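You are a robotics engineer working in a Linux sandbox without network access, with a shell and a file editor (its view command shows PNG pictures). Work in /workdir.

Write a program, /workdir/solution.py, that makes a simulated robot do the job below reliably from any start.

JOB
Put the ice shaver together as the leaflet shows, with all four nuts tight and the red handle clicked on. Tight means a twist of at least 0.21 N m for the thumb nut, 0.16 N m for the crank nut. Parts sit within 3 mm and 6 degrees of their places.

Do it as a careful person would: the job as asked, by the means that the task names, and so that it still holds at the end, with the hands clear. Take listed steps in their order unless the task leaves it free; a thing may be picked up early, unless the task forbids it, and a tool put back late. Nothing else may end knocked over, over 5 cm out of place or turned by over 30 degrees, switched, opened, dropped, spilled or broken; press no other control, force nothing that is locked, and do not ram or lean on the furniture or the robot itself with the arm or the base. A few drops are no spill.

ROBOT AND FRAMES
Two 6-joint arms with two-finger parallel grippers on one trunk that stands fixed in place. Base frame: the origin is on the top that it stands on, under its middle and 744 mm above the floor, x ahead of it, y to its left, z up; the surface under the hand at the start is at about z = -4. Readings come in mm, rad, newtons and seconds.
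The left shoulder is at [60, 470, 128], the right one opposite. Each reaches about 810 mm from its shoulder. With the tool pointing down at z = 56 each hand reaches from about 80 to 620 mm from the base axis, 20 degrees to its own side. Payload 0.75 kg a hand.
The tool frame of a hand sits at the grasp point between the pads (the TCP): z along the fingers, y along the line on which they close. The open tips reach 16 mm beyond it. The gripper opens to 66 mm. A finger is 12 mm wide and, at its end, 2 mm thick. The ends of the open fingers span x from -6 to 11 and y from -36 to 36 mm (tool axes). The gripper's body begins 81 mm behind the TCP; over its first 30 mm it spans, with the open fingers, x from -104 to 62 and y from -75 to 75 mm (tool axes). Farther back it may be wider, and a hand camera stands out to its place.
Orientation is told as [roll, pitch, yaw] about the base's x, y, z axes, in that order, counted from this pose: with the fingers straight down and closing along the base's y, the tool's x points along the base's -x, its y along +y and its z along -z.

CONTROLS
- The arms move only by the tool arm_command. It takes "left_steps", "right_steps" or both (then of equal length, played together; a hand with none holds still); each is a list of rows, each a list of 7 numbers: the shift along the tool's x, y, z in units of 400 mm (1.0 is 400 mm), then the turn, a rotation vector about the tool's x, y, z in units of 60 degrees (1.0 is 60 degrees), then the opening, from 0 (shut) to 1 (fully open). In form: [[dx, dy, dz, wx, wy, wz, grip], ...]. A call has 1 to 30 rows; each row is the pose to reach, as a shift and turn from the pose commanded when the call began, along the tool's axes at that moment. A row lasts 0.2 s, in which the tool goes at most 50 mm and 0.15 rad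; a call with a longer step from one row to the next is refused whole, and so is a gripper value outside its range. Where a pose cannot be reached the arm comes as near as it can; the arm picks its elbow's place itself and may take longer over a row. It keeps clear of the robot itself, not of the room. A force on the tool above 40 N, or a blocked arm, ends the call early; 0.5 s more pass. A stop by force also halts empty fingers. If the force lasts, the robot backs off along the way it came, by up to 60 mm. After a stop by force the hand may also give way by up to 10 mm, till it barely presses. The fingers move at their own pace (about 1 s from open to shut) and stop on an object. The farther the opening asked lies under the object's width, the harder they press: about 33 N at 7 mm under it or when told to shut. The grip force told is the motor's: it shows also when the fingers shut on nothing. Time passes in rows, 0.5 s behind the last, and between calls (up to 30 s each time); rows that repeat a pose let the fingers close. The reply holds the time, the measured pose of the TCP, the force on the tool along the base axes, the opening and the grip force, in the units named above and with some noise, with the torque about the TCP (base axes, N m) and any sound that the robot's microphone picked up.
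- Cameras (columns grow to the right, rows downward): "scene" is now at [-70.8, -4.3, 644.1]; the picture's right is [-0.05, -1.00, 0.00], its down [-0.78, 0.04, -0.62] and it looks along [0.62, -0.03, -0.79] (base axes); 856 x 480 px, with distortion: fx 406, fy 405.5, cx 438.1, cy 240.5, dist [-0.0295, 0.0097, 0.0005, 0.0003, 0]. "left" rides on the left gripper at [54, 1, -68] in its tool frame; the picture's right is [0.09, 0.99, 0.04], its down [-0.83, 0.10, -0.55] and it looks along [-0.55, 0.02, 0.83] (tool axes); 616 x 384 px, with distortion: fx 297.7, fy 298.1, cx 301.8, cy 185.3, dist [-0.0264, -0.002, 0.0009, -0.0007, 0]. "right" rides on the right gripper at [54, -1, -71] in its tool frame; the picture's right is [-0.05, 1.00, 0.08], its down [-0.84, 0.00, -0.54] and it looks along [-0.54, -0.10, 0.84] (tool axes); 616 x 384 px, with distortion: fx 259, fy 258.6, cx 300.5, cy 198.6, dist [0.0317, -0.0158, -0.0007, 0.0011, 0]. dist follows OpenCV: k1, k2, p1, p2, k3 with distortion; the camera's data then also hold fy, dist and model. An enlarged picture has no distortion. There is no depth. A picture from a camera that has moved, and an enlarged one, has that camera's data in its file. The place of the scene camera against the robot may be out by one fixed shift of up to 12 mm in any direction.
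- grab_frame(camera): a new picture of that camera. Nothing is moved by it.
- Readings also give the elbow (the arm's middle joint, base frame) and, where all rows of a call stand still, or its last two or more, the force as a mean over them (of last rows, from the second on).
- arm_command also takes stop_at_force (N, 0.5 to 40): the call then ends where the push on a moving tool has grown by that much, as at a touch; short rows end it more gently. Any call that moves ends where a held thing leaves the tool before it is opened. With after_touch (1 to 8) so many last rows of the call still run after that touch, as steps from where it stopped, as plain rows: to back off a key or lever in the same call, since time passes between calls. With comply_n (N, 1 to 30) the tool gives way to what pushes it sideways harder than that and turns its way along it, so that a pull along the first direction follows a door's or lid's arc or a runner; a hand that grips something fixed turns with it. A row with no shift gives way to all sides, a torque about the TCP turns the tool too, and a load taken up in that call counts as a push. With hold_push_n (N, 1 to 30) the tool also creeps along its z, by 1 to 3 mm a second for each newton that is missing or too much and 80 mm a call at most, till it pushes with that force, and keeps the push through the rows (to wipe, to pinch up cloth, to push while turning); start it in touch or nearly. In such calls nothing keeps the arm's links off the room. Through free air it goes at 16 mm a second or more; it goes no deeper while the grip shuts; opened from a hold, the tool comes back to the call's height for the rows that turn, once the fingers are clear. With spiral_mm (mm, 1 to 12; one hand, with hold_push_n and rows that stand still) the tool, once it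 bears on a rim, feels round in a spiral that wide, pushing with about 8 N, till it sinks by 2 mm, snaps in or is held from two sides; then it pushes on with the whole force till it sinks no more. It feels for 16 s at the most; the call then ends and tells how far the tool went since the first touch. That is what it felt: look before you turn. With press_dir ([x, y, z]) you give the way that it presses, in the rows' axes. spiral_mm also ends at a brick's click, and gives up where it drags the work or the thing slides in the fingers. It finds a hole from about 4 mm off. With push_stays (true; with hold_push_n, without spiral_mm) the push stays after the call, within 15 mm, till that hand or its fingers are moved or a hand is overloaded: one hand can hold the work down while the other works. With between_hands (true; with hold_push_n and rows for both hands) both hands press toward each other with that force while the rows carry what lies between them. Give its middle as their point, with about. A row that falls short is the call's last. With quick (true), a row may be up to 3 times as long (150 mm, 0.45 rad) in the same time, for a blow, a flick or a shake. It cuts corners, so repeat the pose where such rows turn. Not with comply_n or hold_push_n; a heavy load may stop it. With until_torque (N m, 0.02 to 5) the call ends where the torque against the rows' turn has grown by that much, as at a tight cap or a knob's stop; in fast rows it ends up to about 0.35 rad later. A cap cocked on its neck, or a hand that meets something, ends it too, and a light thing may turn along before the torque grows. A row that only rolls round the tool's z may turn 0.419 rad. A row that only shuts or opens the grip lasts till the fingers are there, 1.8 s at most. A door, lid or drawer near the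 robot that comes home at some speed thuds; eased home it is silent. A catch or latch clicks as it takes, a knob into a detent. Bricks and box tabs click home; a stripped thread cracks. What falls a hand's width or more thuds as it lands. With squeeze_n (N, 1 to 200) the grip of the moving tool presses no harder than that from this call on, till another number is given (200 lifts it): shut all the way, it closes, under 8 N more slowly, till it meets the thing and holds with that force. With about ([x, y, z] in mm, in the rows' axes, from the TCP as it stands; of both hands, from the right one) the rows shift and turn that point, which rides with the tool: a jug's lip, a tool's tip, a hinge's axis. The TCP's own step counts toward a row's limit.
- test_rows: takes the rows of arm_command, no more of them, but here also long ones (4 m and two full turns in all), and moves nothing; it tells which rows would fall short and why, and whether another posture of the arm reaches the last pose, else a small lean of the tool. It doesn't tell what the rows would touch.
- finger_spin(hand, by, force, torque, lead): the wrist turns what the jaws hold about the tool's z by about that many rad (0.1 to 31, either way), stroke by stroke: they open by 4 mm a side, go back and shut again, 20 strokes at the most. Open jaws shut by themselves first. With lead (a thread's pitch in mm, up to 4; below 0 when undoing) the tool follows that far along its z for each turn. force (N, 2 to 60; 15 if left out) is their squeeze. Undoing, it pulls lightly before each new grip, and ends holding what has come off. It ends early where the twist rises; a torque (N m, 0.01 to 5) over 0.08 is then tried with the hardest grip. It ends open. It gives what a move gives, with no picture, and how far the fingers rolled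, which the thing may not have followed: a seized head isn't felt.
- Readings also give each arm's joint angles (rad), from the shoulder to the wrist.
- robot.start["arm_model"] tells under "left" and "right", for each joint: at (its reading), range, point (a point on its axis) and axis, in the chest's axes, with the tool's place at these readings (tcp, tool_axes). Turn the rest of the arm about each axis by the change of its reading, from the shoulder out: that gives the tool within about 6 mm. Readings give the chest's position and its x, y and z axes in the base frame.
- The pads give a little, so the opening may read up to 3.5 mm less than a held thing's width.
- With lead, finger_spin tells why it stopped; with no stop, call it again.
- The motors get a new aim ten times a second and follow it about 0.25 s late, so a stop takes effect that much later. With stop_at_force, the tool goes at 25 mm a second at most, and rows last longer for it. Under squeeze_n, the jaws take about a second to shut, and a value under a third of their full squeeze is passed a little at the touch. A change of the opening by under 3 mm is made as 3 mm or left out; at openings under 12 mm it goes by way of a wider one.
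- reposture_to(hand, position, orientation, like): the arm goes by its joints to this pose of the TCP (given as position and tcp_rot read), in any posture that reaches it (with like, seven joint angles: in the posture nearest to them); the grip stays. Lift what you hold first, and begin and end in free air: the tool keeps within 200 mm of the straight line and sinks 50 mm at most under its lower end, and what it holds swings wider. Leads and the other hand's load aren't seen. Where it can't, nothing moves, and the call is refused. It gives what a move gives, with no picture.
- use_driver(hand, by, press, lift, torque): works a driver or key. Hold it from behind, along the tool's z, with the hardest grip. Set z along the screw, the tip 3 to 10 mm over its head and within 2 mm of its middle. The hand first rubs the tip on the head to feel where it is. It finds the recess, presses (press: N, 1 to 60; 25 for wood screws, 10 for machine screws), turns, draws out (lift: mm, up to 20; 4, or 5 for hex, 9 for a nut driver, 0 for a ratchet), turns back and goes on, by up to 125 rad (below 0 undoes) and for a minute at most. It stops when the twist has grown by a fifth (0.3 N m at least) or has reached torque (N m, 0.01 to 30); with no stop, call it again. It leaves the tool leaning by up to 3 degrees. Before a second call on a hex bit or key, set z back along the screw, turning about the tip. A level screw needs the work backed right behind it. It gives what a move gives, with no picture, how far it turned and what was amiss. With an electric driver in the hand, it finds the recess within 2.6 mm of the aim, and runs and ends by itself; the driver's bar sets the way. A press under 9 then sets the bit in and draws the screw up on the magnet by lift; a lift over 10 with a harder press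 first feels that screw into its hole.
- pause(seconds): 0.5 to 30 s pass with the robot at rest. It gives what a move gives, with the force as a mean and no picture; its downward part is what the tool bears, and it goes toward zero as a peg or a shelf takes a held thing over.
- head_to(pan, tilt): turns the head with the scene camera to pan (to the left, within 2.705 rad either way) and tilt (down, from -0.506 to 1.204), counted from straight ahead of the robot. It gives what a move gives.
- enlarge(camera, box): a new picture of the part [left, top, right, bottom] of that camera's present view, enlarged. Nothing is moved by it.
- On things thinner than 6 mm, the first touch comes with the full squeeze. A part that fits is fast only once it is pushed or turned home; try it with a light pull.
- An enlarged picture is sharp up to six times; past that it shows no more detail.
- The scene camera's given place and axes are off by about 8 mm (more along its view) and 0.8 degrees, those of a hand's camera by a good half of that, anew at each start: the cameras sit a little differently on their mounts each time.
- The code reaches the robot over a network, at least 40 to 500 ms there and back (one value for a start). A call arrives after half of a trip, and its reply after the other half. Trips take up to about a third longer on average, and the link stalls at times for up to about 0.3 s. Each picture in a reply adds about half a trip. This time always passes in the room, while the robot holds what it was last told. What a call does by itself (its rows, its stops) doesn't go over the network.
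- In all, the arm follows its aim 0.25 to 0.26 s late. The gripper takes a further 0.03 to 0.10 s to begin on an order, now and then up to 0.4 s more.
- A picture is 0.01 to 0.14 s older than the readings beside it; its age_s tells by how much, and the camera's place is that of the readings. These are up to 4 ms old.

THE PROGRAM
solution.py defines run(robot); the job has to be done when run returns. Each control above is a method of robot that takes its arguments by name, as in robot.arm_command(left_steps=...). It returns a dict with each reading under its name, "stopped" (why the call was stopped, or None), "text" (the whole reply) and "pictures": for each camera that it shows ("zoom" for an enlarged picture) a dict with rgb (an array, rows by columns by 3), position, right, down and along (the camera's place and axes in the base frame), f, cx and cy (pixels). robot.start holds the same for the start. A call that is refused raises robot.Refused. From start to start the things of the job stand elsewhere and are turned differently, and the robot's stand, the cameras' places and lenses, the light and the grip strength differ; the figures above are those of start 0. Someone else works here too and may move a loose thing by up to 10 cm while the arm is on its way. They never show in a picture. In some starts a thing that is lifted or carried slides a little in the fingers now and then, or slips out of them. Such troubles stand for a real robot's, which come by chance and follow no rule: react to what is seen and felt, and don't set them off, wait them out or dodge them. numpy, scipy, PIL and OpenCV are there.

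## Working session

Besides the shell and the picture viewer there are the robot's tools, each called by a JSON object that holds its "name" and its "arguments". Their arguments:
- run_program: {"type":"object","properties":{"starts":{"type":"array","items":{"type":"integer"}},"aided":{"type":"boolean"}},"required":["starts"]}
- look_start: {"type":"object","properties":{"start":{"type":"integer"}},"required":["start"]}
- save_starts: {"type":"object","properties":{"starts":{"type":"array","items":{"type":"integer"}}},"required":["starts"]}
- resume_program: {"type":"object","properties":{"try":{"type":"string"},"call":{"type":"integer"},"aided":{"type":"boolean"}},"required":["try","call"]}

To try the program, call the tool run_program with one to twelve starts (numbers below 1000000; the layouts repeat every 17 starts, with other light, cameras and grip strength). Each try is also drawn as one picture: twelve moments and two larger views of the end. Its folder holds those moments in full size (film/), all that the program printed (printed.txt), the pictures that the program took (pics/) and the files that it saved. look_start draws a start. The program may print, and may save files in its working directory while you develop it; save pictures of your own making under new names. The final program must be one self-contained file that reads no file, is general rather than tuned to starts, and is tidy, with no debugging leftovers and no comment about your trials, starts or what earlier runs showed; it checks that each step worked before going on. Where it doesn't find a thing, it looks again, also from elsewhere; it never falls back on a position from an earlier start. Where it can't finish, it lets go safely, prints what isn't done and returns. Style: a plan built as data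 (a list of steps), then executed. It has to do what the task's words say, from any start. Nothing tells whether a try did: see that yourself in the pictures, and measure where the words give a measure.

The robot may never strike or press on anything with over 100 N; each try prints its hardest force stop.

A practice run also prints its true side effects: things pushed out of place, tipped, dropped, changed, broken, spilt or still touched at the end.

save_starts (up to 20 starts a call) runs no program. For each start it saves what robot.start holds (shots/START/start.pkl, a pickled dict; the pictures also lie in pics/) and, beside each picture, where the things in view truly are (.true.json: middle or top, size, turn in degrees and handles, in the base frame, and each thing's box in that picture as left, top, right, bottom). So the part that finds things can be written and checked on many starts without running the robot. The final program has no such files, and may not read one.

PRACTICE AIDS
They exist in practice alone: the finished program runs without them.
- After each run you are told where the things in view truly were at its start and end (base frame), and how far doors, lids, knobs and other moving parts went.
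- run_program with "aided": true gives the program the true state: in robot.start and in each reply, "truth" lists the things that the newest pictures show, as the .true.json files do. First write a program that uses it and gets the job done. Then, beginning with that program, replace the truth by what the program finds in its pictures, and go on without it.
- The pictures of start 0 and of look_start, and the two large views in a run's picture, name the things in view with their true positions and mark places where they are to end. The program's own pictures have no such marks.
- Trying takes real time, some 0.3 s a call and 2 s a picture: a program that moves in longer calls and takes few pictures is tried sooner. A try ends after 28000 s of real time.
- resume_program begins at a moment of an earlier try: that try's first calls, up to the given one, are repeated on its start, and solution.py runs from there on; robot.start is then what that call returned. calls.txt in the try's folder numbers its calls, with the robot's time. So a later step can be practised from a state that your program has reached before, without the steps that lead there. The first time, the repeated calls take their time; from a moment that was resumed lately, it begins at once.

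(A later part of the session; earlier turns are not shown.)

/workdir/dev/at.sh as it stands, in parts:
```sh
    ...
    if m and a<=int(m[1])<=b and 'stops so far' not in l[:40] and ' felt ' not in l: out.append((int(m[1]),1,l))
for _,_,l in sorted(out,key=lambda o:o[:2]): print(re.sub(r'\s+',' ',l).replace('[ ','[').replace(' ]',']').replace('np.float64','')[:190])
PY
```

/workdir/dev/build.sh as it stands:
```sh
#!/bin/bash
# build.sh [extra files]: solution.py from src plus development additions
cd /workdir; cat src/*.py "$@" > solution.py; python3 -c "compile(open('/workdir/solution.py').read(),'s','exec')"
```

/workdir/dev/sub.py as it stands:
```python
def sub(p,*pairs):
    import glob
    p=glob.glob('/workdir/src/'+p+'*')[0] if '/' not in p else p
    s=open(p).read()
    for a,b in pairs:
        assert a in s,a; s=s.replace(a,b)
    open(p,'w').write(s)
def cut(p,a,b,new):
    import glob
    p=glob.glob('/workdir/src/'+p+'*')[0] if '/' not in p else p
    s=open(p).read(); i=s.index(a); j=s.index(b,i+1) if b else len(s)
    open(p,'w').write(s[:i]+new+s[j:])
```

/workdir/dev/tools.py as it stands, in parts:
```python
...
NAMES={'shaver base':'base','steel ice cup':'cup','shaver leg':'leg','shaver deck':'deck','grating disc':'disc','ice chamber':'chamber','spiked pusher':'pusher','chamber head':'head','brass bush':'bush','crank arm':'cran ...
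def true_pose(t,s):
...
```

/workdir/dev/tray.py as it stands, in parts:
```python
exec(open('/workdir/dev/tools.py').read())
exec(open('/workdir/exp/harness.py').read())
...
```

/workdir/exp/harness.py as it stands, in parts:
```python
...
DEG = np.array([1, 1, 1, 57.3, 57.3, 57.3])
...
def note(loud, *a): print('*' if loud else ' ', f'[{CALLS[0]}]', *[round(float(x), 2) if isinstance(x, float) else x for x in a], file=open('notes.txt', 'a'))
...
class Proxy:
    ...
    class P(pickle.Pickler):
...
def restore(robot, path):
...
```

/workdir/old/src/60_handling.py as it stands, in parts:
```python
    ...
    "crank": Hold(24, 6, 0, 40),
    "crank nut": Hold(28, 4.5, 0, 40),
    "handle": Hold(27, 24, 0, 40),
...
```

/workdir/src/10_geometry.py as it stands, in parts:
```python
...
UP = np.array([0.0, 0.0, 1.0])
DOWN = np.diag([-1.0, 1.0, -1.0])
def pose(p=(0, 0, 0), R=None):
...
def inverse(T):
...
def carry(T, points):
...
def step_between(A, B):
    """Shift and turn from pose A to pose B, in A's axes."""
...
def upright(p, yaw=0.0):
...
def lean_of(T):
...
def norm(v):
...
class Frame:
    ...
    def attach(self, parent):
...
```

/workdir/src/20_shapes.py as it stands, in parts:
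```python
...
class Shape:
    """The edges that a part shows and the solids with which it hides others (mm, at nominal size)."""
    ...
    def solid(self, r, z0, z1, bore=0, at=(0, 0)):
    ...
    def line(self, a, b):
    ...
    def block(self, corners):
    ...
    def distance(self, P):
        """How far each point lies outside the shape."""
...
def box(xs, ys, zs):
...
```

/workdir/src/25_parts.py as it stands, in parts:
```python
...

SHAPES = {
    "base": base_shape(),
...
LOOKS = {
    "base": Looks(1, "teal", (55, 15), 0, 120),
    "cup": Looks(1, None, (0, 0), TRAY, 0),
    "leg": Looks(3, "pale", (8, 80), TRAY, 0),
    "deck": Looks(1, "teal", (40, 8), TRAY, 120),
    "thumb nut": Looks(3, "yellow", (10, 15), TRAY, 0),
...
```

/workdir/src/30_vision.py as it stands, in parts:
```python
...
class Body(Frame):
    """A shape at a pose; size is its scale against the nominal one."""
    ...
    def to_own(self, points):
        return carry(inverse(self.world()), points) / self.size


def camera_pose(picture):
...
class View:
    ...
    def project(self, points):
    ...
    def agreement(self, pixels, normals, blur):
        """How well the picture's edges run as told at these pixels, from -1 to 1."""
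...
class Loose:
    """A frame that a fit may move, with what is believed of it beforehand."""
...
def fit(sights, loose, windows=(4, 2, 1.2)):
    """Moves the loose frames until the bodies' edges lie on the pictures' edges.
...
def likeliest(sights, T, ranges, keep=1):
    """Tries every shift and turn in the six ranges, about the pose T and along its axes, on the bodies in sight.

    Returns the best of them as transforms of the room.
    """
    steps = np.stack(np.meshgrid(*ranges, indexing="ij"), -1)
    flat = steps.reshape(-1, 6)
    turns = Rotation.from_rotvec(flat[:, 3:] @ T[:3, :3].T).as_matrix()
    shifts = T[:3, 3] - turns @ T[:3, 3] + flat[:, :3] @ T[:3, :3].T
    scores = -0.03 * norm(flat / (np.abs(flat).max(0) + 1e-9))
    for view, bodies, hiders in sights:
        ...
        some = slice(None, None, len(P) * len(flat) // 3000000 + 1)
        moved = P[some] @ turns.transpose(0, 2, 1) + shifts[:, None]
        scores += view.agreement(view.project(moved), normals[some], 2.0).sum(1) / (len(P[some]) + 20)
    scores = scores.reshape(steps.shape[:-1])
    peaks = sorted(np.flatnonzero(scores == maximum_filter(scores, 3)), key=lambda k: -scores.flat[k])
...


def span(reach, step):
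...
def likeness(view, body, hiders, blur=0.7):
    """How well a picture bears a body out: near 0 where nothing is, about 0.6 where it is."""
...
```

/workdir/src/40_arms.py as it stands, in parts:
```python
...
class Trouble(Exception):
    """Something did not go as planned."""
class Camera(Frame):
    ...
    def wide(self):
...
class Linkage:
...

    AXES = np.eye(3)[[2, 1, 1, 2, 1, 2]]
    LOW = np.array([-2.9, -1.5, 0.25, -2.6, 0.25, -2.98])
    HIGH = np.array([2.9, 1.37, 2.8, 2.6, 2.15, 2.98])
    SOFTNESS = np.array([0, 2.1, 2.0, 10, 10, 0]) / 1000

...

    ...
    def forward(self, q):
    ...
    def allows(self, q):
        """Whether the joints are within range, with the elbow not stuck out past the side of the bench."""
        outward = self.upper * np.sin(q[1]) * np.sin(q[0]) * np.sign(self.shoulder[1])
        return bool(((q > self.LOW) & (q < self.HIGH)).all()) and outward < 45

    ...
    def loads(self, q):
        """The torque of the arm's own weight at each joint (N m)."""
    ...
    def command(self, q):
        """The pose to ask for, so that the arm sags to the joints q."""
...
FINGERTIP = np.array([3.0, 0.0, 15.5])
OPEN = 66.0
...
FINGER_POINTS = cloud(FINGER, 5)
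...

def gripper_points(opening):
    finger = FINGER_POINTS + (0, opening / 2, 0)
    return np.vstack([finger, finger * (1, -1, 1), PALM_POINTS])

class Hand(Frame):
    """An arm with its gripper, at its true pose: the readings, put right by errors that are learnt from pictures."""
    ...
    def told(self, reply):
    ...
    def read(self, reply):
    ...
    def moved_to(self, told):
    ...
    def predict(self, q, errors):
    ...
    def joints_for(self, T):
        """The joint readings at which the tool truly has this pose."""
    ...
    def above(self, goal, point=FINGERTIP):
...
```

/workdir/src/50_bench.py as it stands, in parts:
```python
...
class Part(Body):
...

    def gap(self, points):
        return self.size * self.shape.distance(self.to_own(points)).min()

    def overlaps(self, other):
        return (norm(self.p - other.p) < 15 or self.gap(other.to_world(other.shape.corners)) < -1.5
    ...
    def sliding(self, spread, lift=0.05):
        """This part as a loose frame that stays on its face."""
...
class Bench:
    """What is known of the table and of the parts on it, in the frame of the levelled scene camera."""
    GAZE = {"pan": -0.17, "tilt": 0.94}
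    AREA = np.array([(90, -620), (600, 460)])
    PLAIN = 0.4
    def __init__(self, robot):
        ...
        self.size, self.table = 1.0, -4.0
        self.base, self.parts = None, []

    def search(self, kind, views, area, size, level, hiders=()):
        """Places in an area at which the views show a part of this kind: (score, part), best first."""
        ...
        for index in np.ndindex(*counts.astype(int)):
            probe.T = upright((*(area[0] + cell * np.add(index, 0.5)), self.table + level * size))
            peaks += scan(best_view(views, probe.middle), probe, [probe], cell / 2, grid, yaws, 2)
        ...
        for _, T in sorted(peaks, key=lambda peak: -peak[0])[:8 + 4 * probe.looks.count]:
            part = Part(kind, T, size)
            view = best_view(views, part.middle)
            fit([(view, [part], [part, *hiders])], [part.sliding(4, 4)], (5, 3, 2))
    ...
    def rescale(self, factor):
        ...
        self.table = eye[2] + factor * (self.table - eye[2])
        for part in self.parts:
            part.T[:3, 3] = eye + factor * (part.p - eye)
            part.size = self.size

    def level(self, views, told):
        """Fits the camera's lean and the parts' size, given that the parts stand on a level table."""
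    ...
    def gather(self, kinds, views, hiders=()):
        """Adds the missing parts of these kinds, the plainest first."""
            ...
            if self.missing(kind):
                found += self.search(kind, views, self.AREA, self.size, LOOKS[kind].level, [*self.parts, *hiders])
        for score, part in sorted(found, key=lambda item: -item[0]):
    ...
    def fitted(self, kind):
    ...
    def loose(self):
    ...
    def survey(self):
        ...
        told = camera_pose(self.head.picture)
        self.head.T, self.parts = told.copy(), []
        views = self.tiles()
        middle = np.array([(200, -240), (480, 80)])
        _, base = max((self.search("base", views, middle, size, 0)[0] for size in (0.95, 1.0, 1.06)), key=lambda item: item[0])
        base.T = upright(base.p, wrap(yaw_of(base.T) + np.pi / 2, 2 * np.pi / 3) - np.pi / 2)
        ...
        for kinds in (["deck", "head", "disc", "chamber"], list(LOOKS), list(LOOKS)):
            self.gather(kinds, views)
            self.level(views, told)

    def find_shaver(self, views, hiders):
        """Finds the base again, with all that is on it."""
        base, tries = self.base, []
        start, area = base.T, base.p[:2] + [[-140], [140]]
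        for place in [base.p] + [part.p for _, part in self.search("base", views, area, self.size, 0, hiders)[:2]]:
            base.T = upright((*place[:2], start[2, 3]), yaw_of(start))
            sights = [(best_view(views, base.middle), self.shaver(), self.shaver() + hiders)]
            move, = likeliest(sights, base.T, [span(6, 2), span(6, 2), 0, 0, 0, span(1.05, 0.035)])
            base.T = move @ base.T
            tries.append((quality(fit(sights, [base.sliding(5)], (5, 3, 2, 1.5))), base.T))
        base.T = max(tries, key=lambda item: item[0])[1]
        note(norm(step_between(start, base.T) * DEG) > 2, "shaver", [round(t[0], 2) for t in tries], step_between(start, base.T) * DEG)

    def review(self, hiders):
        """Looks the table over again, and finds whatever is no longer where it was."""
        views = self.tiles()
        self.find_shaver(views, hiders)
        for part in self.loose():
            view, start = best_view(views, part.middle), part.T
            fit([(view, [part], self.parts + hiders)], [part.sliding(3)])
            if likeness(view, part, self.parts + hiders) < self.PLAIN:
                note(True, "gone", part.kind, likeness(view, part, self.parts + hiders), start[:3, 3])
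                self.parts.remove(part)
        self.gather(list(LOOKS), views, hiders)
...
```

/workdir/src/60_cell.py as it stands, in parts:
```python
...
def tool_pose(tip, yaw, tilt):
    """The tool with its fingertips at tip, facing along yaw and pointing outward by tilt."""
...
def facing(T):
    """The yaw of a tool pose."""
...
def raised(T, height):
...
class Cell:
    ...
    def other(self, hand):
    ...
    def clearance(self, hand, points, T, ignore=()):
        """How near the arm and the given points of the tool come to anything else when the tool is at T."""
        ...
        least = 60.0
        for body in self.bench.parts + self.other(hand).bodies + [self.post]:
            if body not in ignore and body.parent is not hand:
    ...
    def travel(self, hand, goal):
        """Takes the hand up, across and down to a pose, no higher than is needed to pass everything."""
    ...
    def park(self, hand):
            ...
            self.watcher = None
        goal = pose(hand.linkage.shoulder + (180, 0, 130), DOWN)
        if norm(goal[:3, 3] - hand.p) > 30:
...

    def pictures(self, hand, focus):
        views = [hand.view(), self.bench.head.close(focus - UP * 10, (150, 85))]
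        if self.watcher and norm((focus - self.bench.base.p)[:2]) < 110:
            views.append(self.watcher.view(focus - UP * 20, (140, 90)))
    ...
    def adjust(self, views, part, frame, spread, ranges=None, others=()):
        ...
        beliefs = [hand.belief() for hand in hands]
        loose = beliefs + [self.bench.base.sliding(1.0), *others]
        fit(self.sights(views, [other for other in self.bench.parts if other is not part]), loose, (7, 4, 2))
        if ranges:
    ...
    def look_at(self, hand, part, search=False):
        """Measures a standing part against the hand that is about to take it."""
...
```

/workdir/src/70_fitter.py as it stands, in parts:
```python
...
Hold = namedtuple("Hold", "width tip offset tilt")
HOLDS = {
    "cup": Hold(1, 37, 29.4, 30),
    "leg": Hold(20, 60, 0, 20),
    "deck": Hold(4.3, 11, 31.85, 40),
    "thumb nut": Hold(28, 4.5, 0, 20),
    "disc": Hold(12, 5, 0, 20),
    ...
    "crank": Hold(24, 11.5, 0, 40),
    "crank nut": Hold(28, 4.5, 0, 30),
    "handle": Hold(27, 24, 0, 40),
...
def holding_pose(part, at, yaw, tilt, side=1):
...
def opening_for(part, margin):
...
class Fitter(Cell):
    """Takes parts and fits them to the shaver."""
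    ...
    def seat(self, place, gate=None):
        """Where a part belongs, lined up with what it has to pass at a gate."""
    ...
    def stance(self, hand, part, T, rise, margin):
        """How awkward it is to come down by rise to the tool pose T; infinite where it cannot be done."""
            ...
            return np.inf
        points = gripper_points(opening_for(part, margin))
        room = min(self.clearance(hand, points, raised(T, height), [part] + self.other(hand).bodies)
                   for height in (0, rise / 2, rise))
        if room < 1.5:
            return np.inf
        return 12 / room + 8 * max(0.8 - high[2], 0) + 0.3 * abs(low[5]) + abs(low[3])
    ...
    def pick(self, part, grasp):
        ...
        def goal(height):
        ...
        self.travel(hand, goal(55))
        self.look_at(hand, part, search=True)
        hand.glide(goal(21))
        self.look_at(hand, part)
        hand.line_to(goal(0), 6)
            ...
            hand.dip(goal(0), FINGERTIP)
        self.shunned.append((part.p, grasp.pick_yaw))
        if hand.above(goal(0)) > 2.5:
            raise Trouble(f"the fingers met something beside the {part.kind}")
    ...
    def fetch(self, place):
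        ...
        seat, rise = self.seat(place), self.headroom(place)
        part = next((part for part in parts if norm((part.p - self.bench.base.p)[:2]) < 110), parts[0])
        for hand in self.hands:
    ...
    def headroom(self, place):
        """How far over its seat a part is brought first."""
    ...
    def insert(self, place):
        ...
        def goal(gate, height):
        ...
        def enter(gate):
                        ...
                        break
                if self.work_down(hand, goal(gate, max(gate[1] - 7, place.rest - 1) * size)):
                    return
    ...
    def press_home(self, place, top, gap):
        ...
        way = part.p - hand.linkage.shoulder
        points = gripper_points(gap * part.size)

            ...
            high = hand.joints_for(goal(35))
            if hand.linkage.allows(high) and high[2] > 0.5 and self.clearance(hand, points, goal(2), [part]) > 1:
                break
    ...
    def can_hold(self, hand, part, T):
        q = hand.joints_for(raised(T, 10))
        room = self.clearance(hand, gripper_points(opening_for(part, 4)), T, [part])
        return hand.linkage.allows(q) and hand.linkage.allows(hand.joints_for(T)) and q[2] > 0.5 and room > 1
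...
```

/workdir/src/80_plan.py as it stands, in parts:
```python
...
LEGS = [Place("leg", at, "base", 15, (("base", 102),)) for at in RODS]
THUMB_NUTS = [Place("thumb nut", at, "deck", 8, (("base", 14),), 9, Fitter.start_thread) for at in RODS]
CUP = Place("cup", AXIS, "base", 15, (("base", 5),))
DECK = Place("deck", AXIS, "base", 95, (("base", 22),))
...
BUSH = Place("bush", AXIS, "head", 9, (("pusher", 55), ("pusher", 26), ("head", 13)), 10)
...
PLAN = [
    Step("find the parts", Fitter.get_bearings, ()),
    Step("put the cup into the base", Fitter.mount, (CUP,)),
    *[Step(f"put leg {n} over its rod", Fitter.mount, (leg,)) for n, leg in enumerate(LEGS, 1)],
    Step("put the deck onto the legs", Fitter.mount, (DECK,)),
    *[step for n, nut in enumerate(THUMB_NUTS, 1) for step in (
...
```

View /workdir/dev/a.jpg

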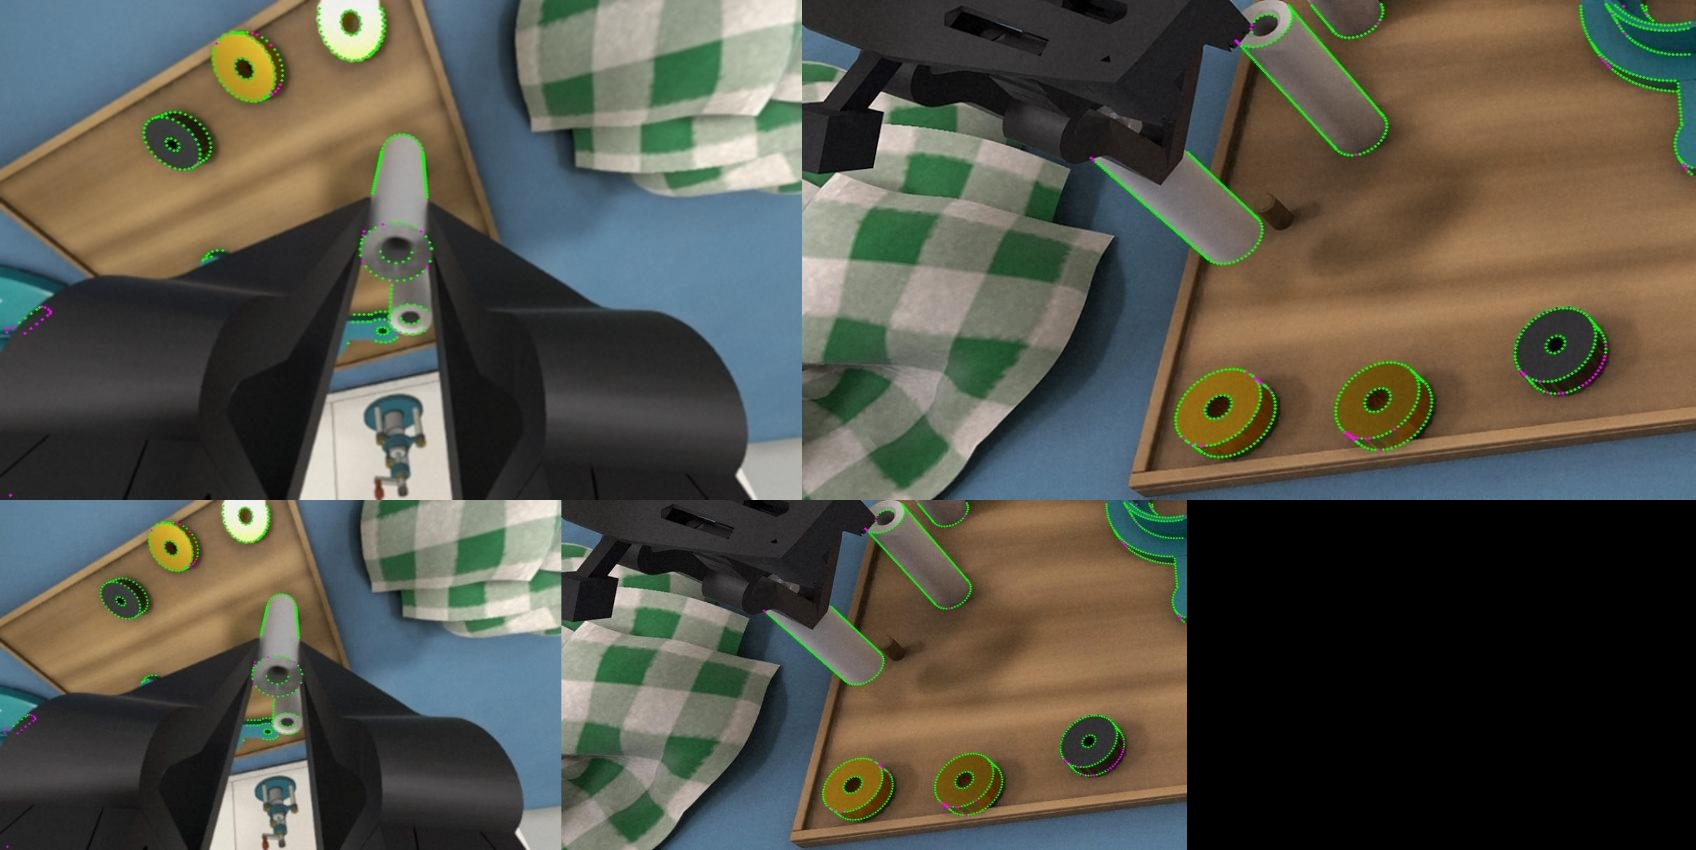

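```bash
cd /workdir; cat > /tmp/e.py <<'EOF'
exec(open('dev/sub.py').read())
sub('25',('''SHAPES = {''','''def tray_shape(depth, width):
    """The rim of a tray."""
    shape, corners = Shape(), box((-depth / 2, depth / 2), (-width / 2, width / 2), (0,))[[0, 1, 3, 2]]
    for a, b in zip(corners, np.roll(corners, 1, 0)):
        foot = np.array([a, b, a - 4 * np.sign(a), b - 4 * np.sign(b)])
        shape.block(np.vstack([foot, foot + UP * 14])).line(a, b).line(a + UP * 14, b + UP * 14)
    return shape


SHAPES = {
    "left tray": tray_shape(250, 290),
    "right tray": tray_shape(220, 270),'''))
sub('30',('''        moved = P[some] @ turns.transpose(0, 2, 1) + shifts[:, None]
        scores += view.agreement(view.project(moved), normals[some], 2.0).sum(1) / (len(P[some]) + 20)
''','''        for batch in np.array_split(np.arange(len(flat)), len(flat) // 1000 + 1):
            moved = P[some] @ turns[batch].transpose(0, 2, 1) + shifts[batch, None]
            scores[batch] += view.agreement(view.project(moved), normals[some], 2.0).sum(1) / (len(P[some]) + 20)
'''))
sub('40',('LOW = np.array([-2.9, -1.5,','LOW = np.array([-2.0, -0.6,'),('HIGH = np.array([2.9,','HIGH = np.array([2.0,'),
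('''with the elbow not stuck out past the side of the bench."""
        outward = self.upper * np.sin(q[1]) * np.sin(q[0]) * np.sign(self.shoulder[1])
        return bool(((q > self.LOW) & (q < self.HIGH)).all()) and outward < 45''',
'''with the elbow kept off the wall to the right of the bench."""
        elbow = self.shoulder[1] + self.upper * np.sin(q[1]) * np.sin(q[0])
        return bool(((q > self.LOW) & (q < self.HIGH)).all()) and elbow > -abs(self.shoulder[1]) - 30'''))
sub('50',('self.base, self.parts = None, []','self.base, self.parts, self.trays = None, [], []'),
('''            self.gather(kinds, views)
            self.level(views, told)
''','''            self.gather(kinds, views)
            self.level(views, told)
        for name, side in (("left tray", 1), ("right tray", -1)):
            places = np.array([part.p for part in self.parts if side * (part.p[1] - base.p[1]) > 0])
            if len(places) < 4:
                raise Trouble(f"the parts on the {name} are not seen")
            middle = (places.min(0) + places.max(0)) / 2
            self.trays.append(Body(SHAPES[name], upright((*middle[:2], self.table)), self.size))
        self.find_trays([])

    def find_trays(self, hiders):
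        view = self.head.wide()
        for tray in self.trays:
            sights, start, tries = [(view, [tray], [tray, *self.parts, *hiders])], tray.T, []
            for move in [np.eye(4)] + likeliest(sights, start, [span(60, 4), span(60, 4), 0, 0, 0, span(0.4, 0.025)], 4):
                tray.T = move @ start
                fit(sights, [Loose(tray, [5, 5, 0.05, 1e-4, 1e-4, 0.05])], (3, 2, 1.2))
                tries.append((likeness(view, tray, self.parts + hiders), tray.T))
            tray.T = max(tries, key=lambda item: item[0])[1]
            note(max(t[0] for t in tries) < 0.45, "tray", np.array([t[0] for t in tries]), step_between(start, tray.T) * DEG)

    def ground(self, kind, place):
        """The height at which a part of this kind stands at a place: on a tray or on the bare table."""
        on_tray = any((np.abs(tray.to_own(place)) < tray.shape.corners.max(0))[:2].all() for tray in self.trays)
        return self.table + LOOKS[kind].level * self.size * (on_tray or not self.trays)
'''),
('self.head.T, self.parts = told.copy(), []','self.head.T, self.base, self.parts, self.trays = told.copy(), None, [], []'),
('''        for part in self.parts:
            part.T[:3, 3] = eye + factor * (part.p - eye)
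            part.size = self.size''','''        for body in self.parts + self.trays:
            body.T[:3, 3] = eye + factor * (body.p - eye)
            body.size = self.size'''),
('def search(self, kind, views, area, size, level, hiders=()):','def search(self, kind, views, area, size, hiders=()):'),
('''            probe.T = upright((*(area[0] + cell * np.add(index, 0.5)), self.table + level * size))''',
'''            probe.T = upright((*(area[0] + cell * np.add(index, 0.5)), self.table + probe.looks.level * size))'''),
('''            part = Part(kind, T, size)
''','''            ray = T[:3, 3] - self.head.p
            part = Part(kind, pose(ray * (self.ground(kind, T[:3, 3]) - T[2, 3]) / ray[2]) @ T, size)
'''),
('self.size, LOOKS[kind].level, [','self.size, ['),('middle, size, 0)[0]','middle, size)[0]'),('area, self.size, 0, hiders)','area, self.size, hiders)'),
('AREA = np.array([(90, -620), (600, 460)])','AREA = np.array([(40, -620), (600, 460)])'))
sub('60',('goal = pose(hand.linkage.shoulder + (180, 0, 130), DOWN)','goal = pose(hand.linkage.shoulder * (1, 0.95, 1) + (240, 0, 140), DOWN)'),
('for body in self.bench.parts + self.other(hand).bodies + [self.post]:','for body in self.bench.parts + self.bench.trays + self.other(hand).bodies + [self.post]:'),
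('''        loose = beliefs + [self.bench.base.sliding(1.0), *others]
''','''        loose = beliefs + [self.bench.base.sliding(1.0)] * self.at_shaver(part.p) + list(others)
'''),
('''    def pictures(self, hand, focus):''','''    def at_shaver(self, point):
        return bool(norm((point - self.bench.base.p)[:2]) < 100 * self.bench.size)

    def pictures(self, hand, focus):'''),
('if self.watcher and norm((focus - self.bench.base.p)[:2]) < 110:','if self.watcher and self.at_shaver(focus):'))
sub('70',('if norm((part.p - self.bench.base.p)[:2]) < 110)','if self.at_shaver(part.p))'),
('''        points = gripper_points(opening_for(part, margin))
        room = min(''','''        points = gripper_points(opening_for(part, margin), opening_for(part, 1))
        room = min('''),
('Hold(28, 4.5, 0, 20)','Hold(28, 4.5, 0, 40)'),('Hold(28, 4.5, 0, 30)','Hold(28, 4.5, 0, 40)'),
('gripper_points(opening_for(part, 4)), T, [part])','gripper_points(opening_for(part, 4)), T, [part] + self.other(hand).bodies)'),
('''        self.look_at(hand, part, search=True)
''','''        self.look_at(hand, part, search=True)
        self.shunned.append((part.p, grasp.pick_yaw))
'''),
('''        self.shunned.append((part.p, grasp.pick_yaw))
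        if hand.above(goal(0)) > 2.5''','''        if hand.above(goal(0)) > 2.5'''))
sub('40',('''def gripper_points(opening):
    finger = FINGER_POINTS + (0, opening / 2, 0)
''','''def gripper_points(*openings):
    finger = np.vstack([FINGER_POINTS + (0, opening / 2, 0) for opening in openings])
'''))
sub('80',('"base", 15, (("base", 5),))','"base", 16.3, (("base", 4),))'),('(("base", 14),), 9,','(("base", 14),), 6.5,'))
EOF
python3 /tmp/e.py
cat > exp/r.py <<'EOF'
def run(robot):
    F=Fitter(Proxy(robot)); h=F.right; F.park(F.left); rng=np.random.default_rng(0); out=[]
    F.travel(h,tool_pose(np.array([170,-90,60.]),1.5,0.1))
    while len(out)<260:
        p=np.array([rng.uniform(30,150),rng.uniform(-140,60),rng.choice([5,60,130])]); T=tool_pose(p,rng.uniform(-.3,3.2),rng.choice([0,.17,.35,.6]))
        q=h.joints_for(T); c=F.clearance(h,gripper_points(OPEN),T)
        if not h.linkage.allows(q) or not -10<c<45: continue
        st=step_between(h.linkage.command(h.aim),h.linkage.command(q))
        r=robot.test_rows(right_steps=[list(np.r_[st[:3]/400,st[3:]/np.radians(60),1])])
        out.append((T,c,r['text']))
    pickle.dump(out,open('post.pkl','wb'))
EOF
dev/build.sh exp/harness.py exp/r.py
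```

```text
(no output)
```

{"name": "run_program", "arguments": {"starts": [7], "aided": true}}

```text
start 7: the program ran to its end; ended at 74 s after 264 calls; force stops 0; side effects: none; picture: runs/048_start7/film.png
truly, at the start (base frame, mm): shaver base middle [381.0, -116.0, 58.0], turned -87.0 degrees; steel ice cup middle [439.0, -365.0, 31.0], turned -121.0 degrees; shaver leg middle [484.0, 248.0, 46.0], turned 137.0 degrees; shaver leg middle [422.0, 259.0, 46.0], turned 46.0 degrees; shaver leg middle [361.0, 294.0, 46.0], turned 57.0 degrees; shaver deck middle [435.0, 109.0, 17.0], turned 88.0 degrees; grating disc middle [458.0, -285.0, 12.0], turned -42.0 degrees; ice chamber middle [304.0, 48.0, 36.0], turned 178.0 degrees; spiked pusher middle [430.0, -474.0, 67.0], turned -129.0 degrees; chamber head middle [363.0, -410.0, 15.0], turned -99.0 degrees; brass bush middle [375.0, -280.0, 15.0], turned -24.0 degrees; crank arm middle [303.0, -301.0, 26.0], turned -95.0 degrees; thumb nut middle [301.0, 277.0, 11.0], turned -52.0 degrees; thumb nut middle [285.0, 201.0, 11.0], turned 94.0 degrees; thumb nut middle [302.0, 141.0, 11.0], turned -110.0 degrees; crank nut middle [273.0, -410.0, 11.0], turned -52.0 degrees
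truly, at the end (base frame, mm): shaver base middle [381.0, -116.0, 58.0], turned -87.0 degrees; steel ice cup middle [439.0, -365.0, 31.0], turned -121.0 degrees; shaver leg middle [484.0, 248.0, 46.0], turned 137.0 degrees; shaver leg middle [422.0, 259.0, 46.0], turned 46.0 degrees; shaver leg middle [361.0, 294.0, 46.0], turned 57.0 degrees; shaver deck middle [435.0, 109.0, 17.0], turned 88.0 degrees; grating disc middle [458.0, -285.0, 12.0], turned -42.0 degrees; ice chamber middle [304.0, 48.0, 36.0], turned 178.0 degrees; spiked pusher middle [430.0, -474.0, 67.0], turned -129.0 degrees; crank arm middle [303.0, -301.0, 26.0], turned -95.0 degrees; thumb nut middle [301.0, 277.0, 11.0], turned -52.0 degrees; thumb nut middle [285.0, 201.0, 11.0], turned 94.0 degrees; thumb nut middle [302.0, 141.0, 11.0], turned -110.0 degrees; crank nut middle [273.0, -410.0, 11.0], turned -52.0 degrees; crank handle middle [272.0, -465.0, 26.0], turned -91.0 degrees; napkin middle [341.0, 436.0, 14.0], its own corners [[342.0, 418.0, -5.0], [379.0, 343.0, 5.0], [355.0, 328.0, -5.0], [238.0, 526.0, -5.0]], 31% lying open
```

```bash
cd /workdir; cat > dev/post.py <<'EOF'
exec(open('/workdir/dev/tools.py').read())
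D=pickle.load(open('runs/048_start7/post.pkl','rb'))
import re,collections
print(collections.Counter(re.sub(r'[-\d.]+','#',d[2])[:200] for d in D).most_common(5))
bad=np.array(['body' in d[2] for d in D]); c=np.array([d[1] for d in D])
for a in range(-10,45,5): m=(c>=a)&(c<a+5); print(a,bad[m].sum(),m.sum(),end=' | ')
print()
P=gripper_points(OPEN); post=Shape().solid(55, -20, 75).solid(30, 0, 600, 0, (-15, 0))
for d in sorted([d for d in D if 'body' in d[2]],key=lambda d:-d[1])[:14]:
    W=carry(d[0],P); k=post.distance(W).argmin(); print(round(d[1]),carry(d[0],FINGERTIP).round(),round(facing(d[0])*57.3),round(180-lean_of(d[0])*57.3),P[k].round(),W[k].round(),re.findall(r'short by ([\d.]+)',d[2]))
EOF
python3 dev/post.py
```

```text
[('every row is in reach', 258), ("right hand would fall short: row # (row #: the arm would meet the robot's body; short by # mm and # rad; no clear posture reaches the last pose from here; it does with the tool turned by [#, #, #] rad", 2)]
-10 2 22 | -5 0 29 | 0 0 25 | 5 0 23 | 10 0 24 | 15 0 20 | 20 0 22 | 25 0 32 | 30 0 26 | 35 0 20 | 40 0 17 | 
-8 [ 66. -25.   5.] -14 0 [  68.   15. -100.] [  6.   6. 120.] ['6.0']
-8 [79. 34.  5.] 160 10 [-22.  57. -38.] [ 44. -14.  62.] ['4.0']
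```

```bash
cd /workdir; cat > /tmp/e.py <<'EOF'
exec(open('dev/sub.py').read())
g='''    def gap(self, points):
        return self.size * self.shape.distance(self.to_own(points)).min()

'''
sub('50',(g,''))
sub('30',('''points) / self.size

''','''points) / self.size

'''+g))
sub('70',('''        if room < 1.5:
''','''        if room < 1.5 or self.post.gap(carry(hand.linkage.forward(low), points)) < 0:
'''),
('self.clearance(hand, points, goal(2), [part]) > 1','self.clearance(hand, points, goal(2), ignored) > 1'),
('points = gripper_points(gap * part.size)','points, ignored = gripper_points(gap * part.size), [part] + self.other(hand).bodies'),
('max(gate[1] - 7, place.rest - 1) * size','max(gate[1] - 7, place.rest) * size'))
EOF
python3 /tmp/e.py
cat > dev/dry.py <<'EOF'
exec(open('/workdir/dev/tools.py').read())
import json,traceback
DEG=np.ones(6); LOG=[]
def note(loud,*a): LOG.append(a)
shown=keep=tr=rel=lambda *a: None
class R: Refused=KeyError
def world(i,seed=0,jitter=0):
    rng=np.random.default_rng(seed*100+i)
    R.start=pickle.load(open(f'shots/{i}/start.pkl','rb')); F=Fitter(R); B=F.bench
    T=json.load(open(f'shots/{i}/pics/000_scene.true.json'))['things']; s=B.size=T[0]['size'][2]/117.3; B.table=T[0]['foot_top_z'][0]
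    B.parts=[Part(*true_pose(t,s),s) for t in T if t['name'] in NAMES]; B.base=B.parts[0]
    g=lambda k:[p for p in B.parts if p.kind==k]
    nut=min(g('thumb nut')+g('crank nut'),key=lambda p:p.p[1]); c=g('crank')[0]
    B.parts.append(Part('handle',upright(nut.p+c.T[:3,0]*60*s+(8,0,0)),s))
    shift=np.r_[rng.uniform(-1,1,2)*jitter,0]
    for p in B.parts: p.T[:3,3]+=shift
    for h in F.hands:
        if seed: h.errors[:6]=rng.uniform(-.06,.06,6); h.errors[18:21]=rng.normal(0,6,3)
        h.T=h.predict(h.q,h.errors); h.F=F
    F.stat=dict(calls=0,elbow=0,room=(99,'')); return F
def send(h,aims,**o):
    F=h.F; F.stat['calls']+=1
    for q in aims:
        if h.side=='right': F.stat['elbow']=max(F.stat['elbow'],round(-h.linkage.upper*np.sin(q[1])*np.sin(q[0])))
    if CHECK and len(aims)>1:
        for q in aims[::-2]:
            c=F.clearance(h,gripper_points(h.width),h.predict(q,h.errors),[p for p in F.bench.parts if F.kinds and p.kind in F.kinds and norm(p.middle-h.predict(q,h.errors)[:3,3])<75])
            F.stat['room']=min(F.stat['room'],(round(c,1),F.step[:22]+' '+h.side+' '+'/'.join(f.name for f in traceback.extract_stack()[-6:-3])))
    h.aim=aims[-1]; h.moved_to(h.linkage.forward(h.aim))
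    for f,s in zip(h.fingers,(1,-1)): f.T=pose((0,s*h.width/2,0))
CHECK=True
Hand.send=send; Hand.follow=send
def grip(h,o,squeeze=0):
    h.opening=min(o,OPEN); h.width=h.opening or (50.5 if h.F.pinch and h is h.F.left else HOLDS[h.F.kinds[0]].width)*h.F.bench.size; h.snaps+=1
Hand.grip=grip; Hand.trim=lambda *a: None; Hand.dip=lambda h,g,p: h.send([h.joints_for(g)]); Hand.press=lambda h,g,p,f: setattr(h,'force',UP*40)
Fitter.localise=lambda *a: True; Fitter.look_at=Fitter.look_in_hand=Fitter.find_camera=lambda *a,**k: None; Fitter.holds=lambda *a: True
Bench.survey=Bench.rescale=Bench.review=lambda *a: None; Bench.is_bare=lambda *a: True; Fitter.tighten=lambda *a: True
Fitter.find_crank=lambda F,h: F.bench.fitted('crank')
def inspect(F,h,place,part):
    if part.kind=='bush' and 'press' in F.step: part.T=inverse(F.bench.base.T)@F.seat(place)
    return part.p[2]-F.seat(place)[2,3]
Fitter.inspect=inspect
_pick=Fitter.pick
def pick(F,part,g): F.out.append(f"{part.kind[:2] if ' ' not in part.kind else part.kind[0]+'n'}:{g.hand.side[0].upper()}{g.tilt*57.3:.0f}"); _pick(F,part,g)
Fitter.pick=pick
def dry(F):
    F.out=[]
    for st in PLAN[:-1]:
        F.step=st.name; F.kinds=[st.arguments[0].kind] if st.arguments else []
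        if 'click' in st.name or 'en the crank' in st.name: F.kinds+=['handle','crank']
        LOG.clear()
        try: st.action(F,*st.arguments)
        except Trouble as t:
            F.out.append(f"<<{st.name}: {t} {[f.name for f in traceback.extract_tb(t.__traceback__)][2:]}>>"); F.pinch=None
            for h in F.hands: h.held=None; h.send([h.joints_for(pose(h.linkage.shoulder+(240,0,140),DOWN))])
            F.watcher=None
            if st.action is Fitter.mount and st.arguments[0] not in F.mounted:
                pl=st.arguments[0]; p=sorted([p for p in F.bench.parts if p.kind==pl.kind and p.parent is not F.bench.base],key=lambda p:p.parent is None)[0]; p.parent=None; p.T=F.seat(pl); p.attach(F.bench.base); F.mounted[pl]=p
        F.out+=['s%.0f/%.0f'%(a[1][0],a[1][1]-a[1][2]) for a in LOG if a[0]=='stroke']
if __name__=='__main__' and sys.argv[0].endswith('dry.py'):
    seed,jit=int(sys.argv[1]),float(sys.argv[2])
    for i in map(int,sys.argv[3:]):
        t=time.time(); F=world(i,seed,jit); dry(F); print(i,*(F.out if not seed else [o for o in F.out if '<<' in o]),*F.stat.values(),flush=True)
EOF
export OMP_NUM_THREADS=1; time (python3 dev/dry.py 0 0 0 1 2 3 4 5 6 7 > /tmp/a & python3 dev/dry.py 0 0 8 9 10 11 12 13 14 15 16 >/tmp/b; wait; cat /tmp/a /tmp/b | sed 's/np.float64//')
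```

```text
0 cu:R0 le:L0 le:R20 le:L10 le:L0 le:R0 de:L20 tn:L40 s6/149 tn:L10 s6/149 tn:R0 s0/286 di:R10 ch:R30 pu:R20 he:R10 bu:R10 cr:R20 cn:L40 ha:R20 s12/126 479 58 ((3.3), 'tighten thumb nut 1 right <module>/dry')
1 cu:R20 le:L0 le:R20 le:L20 le:L0 le:R0 de:L30 tn:L40 s0/286 tn:R10 s0/286 tn:L40 s0/286 di:R0 ch:R10 pu:R20 he:R10 bu:R20 cr:R20 cn:L40 ha:R20 s6/138 462 84 ((3.9), 'tighten thumb nut 1 right <module>/dry')
2 <<find the parts: the right arm does not reach there ['calibrate', 'travel', 'glide', 'go']>> cu:R20 le:L0 le:R10 le:L20 le:L0 le:R0 de:R40 tn:R40 s0/286 tn:L10 s0/286 tn:L40 s0/286 di:R0 ch:R0 pu:R10 he:R10 bu:R10 cr:R10 cn:R10 ha:R10 s0/286 424 34 ((3.8), 'tighten thumb nut 1 right <module>/dry')
3 cu:R20 le:L0 le:R20 le:L20 le:L0 le:R0 de:L30 tn:L40 s12/103 tn:L10 s0/286 tn:R0 s0/286 di:R10 ch:R10 pu:R20 he:R20 bu:R20 cr:R20 cn:R40 ha:R20 s12/103 494 32 ((3.6), 'tighten thumb nut 1 right <module>/dry')
4 cu:R30 le:L0 le:R10 le:L10 le:L20 de:L20 tn:L30 s0/286 tn:L0 s6/172 tn:R0 s0/286 di:R0 ch:R10 pu:R20 he:R10 bu:R10 cr:R20 cn:L30 ha:R20 s6/183 422 49 ((3.4), 'tighten thumb nut 1 right <module>/dry')
5 <<find the parts: the right hand has no free way ['calibrate', 'travel']>> cu:R20 le:L0 le:R0 le:L20 le:L0 le:R0 de:R40 tn:R40 s0/286 tn:L10 s0/286 tn:L40 s0/286 di:R0 ch:R0 pu:R0 he:R0 bu:R0 cr:R0 cn:R0 ha:R10 s0/286 420 31 ((3.4), 'tighten thumb nut 1 right <module>/dry')
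6 cu:R20 le:L0 le:R10 le:L20 le:L0 le:R0 de:R40 tn:L40 s0/286 tn:L20 s0/286 tn:R0 s0/286 di:R0 ch:R0 pu:R10 he:R0 bu:R0 cr:R10 cn:R40 ha:R0 s0/286 437 33 ((3.5), 'tighten thumb nut 1 right <module>/dry')
7 cu:R0 le:L0 le:R20 le:L0 le:R10 le:L0 le:R0 de:R40 tn:L0 tn:R10 s0/286 tn:R40 s0/286 tn:L0 tn:R0 s0/286 di:R0 ch:R20 pu:R20 he:R10 bu:R10 cr:R20 cn:R10 ha:R20 s0/286 471 32 ((3.9), 'tighten thumb nut 1 right <module>/dry')
8 cu:R0 le:L0 le:R0 le:L20 le:L0 le:R0 de:R40 tn:R30 s0/286 tn:R40 s0/286 tn:R0 s0/286 di:R0 ch:R0 pu:R0 he:R0 bu:R0 cr:R0 cn:L0 cn:R0 ha:R0 s0/286 441 31 ((3.5), 'tighten thumb nut 1 right <module>/dry')
9 cu:R20 le:L0 le:R10 le:L20 le:L0 le:R0 de:R40 tn:R40 s0/286 tn:L10 s0/286 tn:R0 s0/286 di:R0 ch:R0 pu:R10 he:R10 bu:R10 cr:R10 cn:L40 ha:R20 s0/286 431 73 ((3.5), 'tighten thumb nut 1 right <module>/dry')
10 <<find the parts: the right arm does not reach there ['calibrate', 'travel', 'glide', 'go']>> cu:R20 le:L0 le:R0 le:L20 le:L0 le:R0 de:R40 tn:R40 s0/286 tn:L10 s0/286 tn:L40 s0/286 di:R0 ch:R0 pu:R0 he:R0 bu:R0 cr:R0 cn:R0 ha:R10 s0/286 421 30 ((3.4), 'tighten thumb nut 1 right <module>/dry')
11 <<find the parts: the right hand has no free way ['calibrate', 'travel']>> cu:R20 le:L0 le:R10 le:L20 le:L0 le:R0 de:R40 tn:R40 s0/286 tn:L10 s0/286 tn:R10 s0/286 di:R0 ch:R0 pu:R10 he:R10 bu:R10 cr:R10 cn:L40 ha:R10 s0/286 413 63 ((3.8), 'tighten thumb nut 2 right <module>/dry')
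12 <<find the parts: the right arm does not reach there ['calibrate', 'travel', 'glide', 'go']>> cu:R20 le:L0 le:R20 le:L20 le:L0 le:R0 de:R40 tn:R30 s0/286 tn:L20 s0/286 tn:R0 s0/286 di:R0 ch:R0 pu:R10 he:R10 bu:R10 cr:R10 cn:L40 ha:R10 s0/286 421 65 ((3.7), 'tighten thumb nut 3 right <module>/dry')
13 cu:R30 le:L0 le:R20 le:L20 le:L0 le:R0 de:L30 tn:R40 s6/160 tn:L10 s0/286 tn:L40 s0/286 di:R0 ch:R10 pu:R20 he:R10 bu:R10 cr:R20 cn:R10 ha:R20 s6/172 457 34 ((-0.9), 'tighten the crank nut right <module>/dry/screw_crank_nut')
14 cu:R20 le:L0 le:R20 le:L20 le:L0 le:R0 de:R40 tn:R40 s0/286 tn:L20 s0/286 tn:L0 tn:R0 s0/286 di:R0 ch:R0 pu:R10 he:R10 bu:R10 cr:R10 cn:R10 ha:R10 s0/286 444 38 ((3.7), 'tighten thumb nut 1 right <module>/dry')
15 <<find the parts: the right hand has no free way ['calibrate', 'travel']>> cu:R0 le:L0 le:R0 le:L20 le:L0 le:R0 de:R30 tn:L40 s0/286 tn:R40 s0/286 tn:L0 tn:R0 s0/286 di:R0 ch:R20 pu:R0 he:R0 bu:R0 cr:R0 cn:R0 ha:R0 s0/286 437 36 ((3.6), 'tighten thumb nut 1 right <module>/dry')
16 cu:R20 le:L0 le:R20 le:L20 le:L0 le:R0 de:L40 tn:L40 s0/286 tn:L20 s6/172 tn:R10 s0/286 di:R0 ch:R10 pu:R20 he:R10 bu:R20 cr:R20 cn:R30 ha:R20 s6/115 467 30 ((3.6), 'tighten thumb nut 1 right <module>/dry')
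real	3m11.468s
user	5m56.734s
sys	0m0.535s
```

```bash
cd /workdir; cat > dev/t.py <<'EOF'
exec(open('/workdir/dev/tools.py').read())
exec(open('/workdir/exp/harness.py').read())
def note(l,*a): print(*a)
F=restore(None,'runs/047_start0/state1412.pkl'); B=F.bench; B.trays=[]
print([(p.kind,p.p.round().tolist()) for p in B.loose()]); h=F.right; print(h.errors[:6]*57.3,h.errors[12:24])
p=[p for p in B.loose() if p.kind=='bush'][0]; seat=F.seat(BUSH); print(seat[:3,3],F.headroom(BUSH))
for t in (0,10,20,30,40):
    T=holding_pose(p,seat[:3,3],.95,np.radians(t)); print(t,h.joints_for(T),h.joints_for(raised(T,78)),F.stance(h,p,T,78,4))
print(pickle.load(open('shots/0/start.pkl','rb'))['arm_model']['right']['range'])
for f in ('047_start4/state1800','047_start7/state591','047_start0/state1507','046_start16/state1321'):
    for h in restore(None,f'runs/{f}.pkl').hands: print((h.errors[:6]+h.errors[6:12]*h.linkage.loads(np.array([1,.6,.8,0,1.6,0])))*57.3,h.errors[12:18]*DEG,h.errors[18:24]*DEG)
EOF
python3 dev/t.py
```

```text
[('bush', [346.0, -242.0, -1.0]), ('crank', [297.0, -230.0, 6.0]), ('crank nut', [264.0, 308.0, -1.0]), ('handle', [253.0, -401.0, -1.0])]
[-1.76  0.5   0.33  4.35 -0.43 -1.43] [ 0.51  0.39 -0.72 -0.01 -0.   -0.   -8.97 -8.42 -4.29  0.   -0.01 -0.02]
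[345.98 -53.49 158.56] 78.40349017391026
0 [ 1.    0.88  0.46 -0.07  1.81  0.03] [ 0.99  0.99 -0.   -0.07  2.16  0.03] inf
10 [ 1.    0.68  0.8  -0.07  1.49  0.03] [ 0.99  0.8   0.32 -0.07  1.85  0.03] inf
20 [ 1.    0.53  1.06 -0.07  1.21  0.03] [ 0.99  0.57  0.74 -0.07  1.49  0.03] inf
30 [ 1.    0.42  1.27 -0.07  0.93  0.03] [ 0.99  0.42  1.01 -0.07  1.19  0.03] inf
40 [ 1.    0.34  1.46 -0.07  0.65  0.03] [ 0.99  0.31  1.23 -0.07  0.91  0.03] inf
[[-3.05433, 3.05433], [-1.81514, 1.22173], [0.0, 0.0], [0.03491, 3.10669], [-3.05433, 3.05433], [-1.8326, 2.19911], [-3.05433, 3.05433]]
[-0.56  0.07 -0.14  2.51  0.5  -1.55] [ 0.85  0.19 -0.25  0.04 -0.14 -0.22] [-0.24 -0.98  1.67  0.05  0.02 -0.2 ]
[ 0.79 -0.36 -0.18 -3.36  0.13  0.67] [ 0.34  0.09 -0.91  0.19 -0.23  0.18] [-4.2   2.26  1.8   0.01  0.44  0.46]
[-1.8   0.36 -0.21  3.19  1.5   0.71] [ 0.4   0.31  0.1  -0.07 -0.16  0.05] [ 7.04 -8.48  2.74  0.16 -0.17  0.32]
[ 1.    0.02 -0.14 -2.6  -0.72 -0.46] [ 0.32 -0.04 -0.5   0.12 -0.   -0.07] [ 5.86 -2.22 -2.41 -0.05 -0.15 -0.51]
[-1.76  0.42  0.26  4.35 -0.44 -1.43] [ 0.51  0.39 -0.72 -0.3  -0.17 -0.15] [-8.97 -8.42 -4.29  0.01 -0.63 -0.93]
[-0.03  0.03 -0.1  -2.86  0.5   2.26] [ 0.57  0.16  0.69 -0.14 -0.3   0.24] [ 2.33 -4.28 -2.71 -0.22  0.1  -0.29]
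[-1.31 -0.46 -0.3   1.76  2.43  1.84] [ 0.25  0.02 -0.19 -0.04 -0.2   0.11] [17.27 -1.06 -7.71  0.12  0.74  1.18]
[ 0.92  0.66  0.51  0.12 -1.74 -1.91] [ 0.56  0.14  0.05  0.18 -0.19 -0.37] [ 8.17  2.04 -8.23  0.03 -0.72 -0.63]
```

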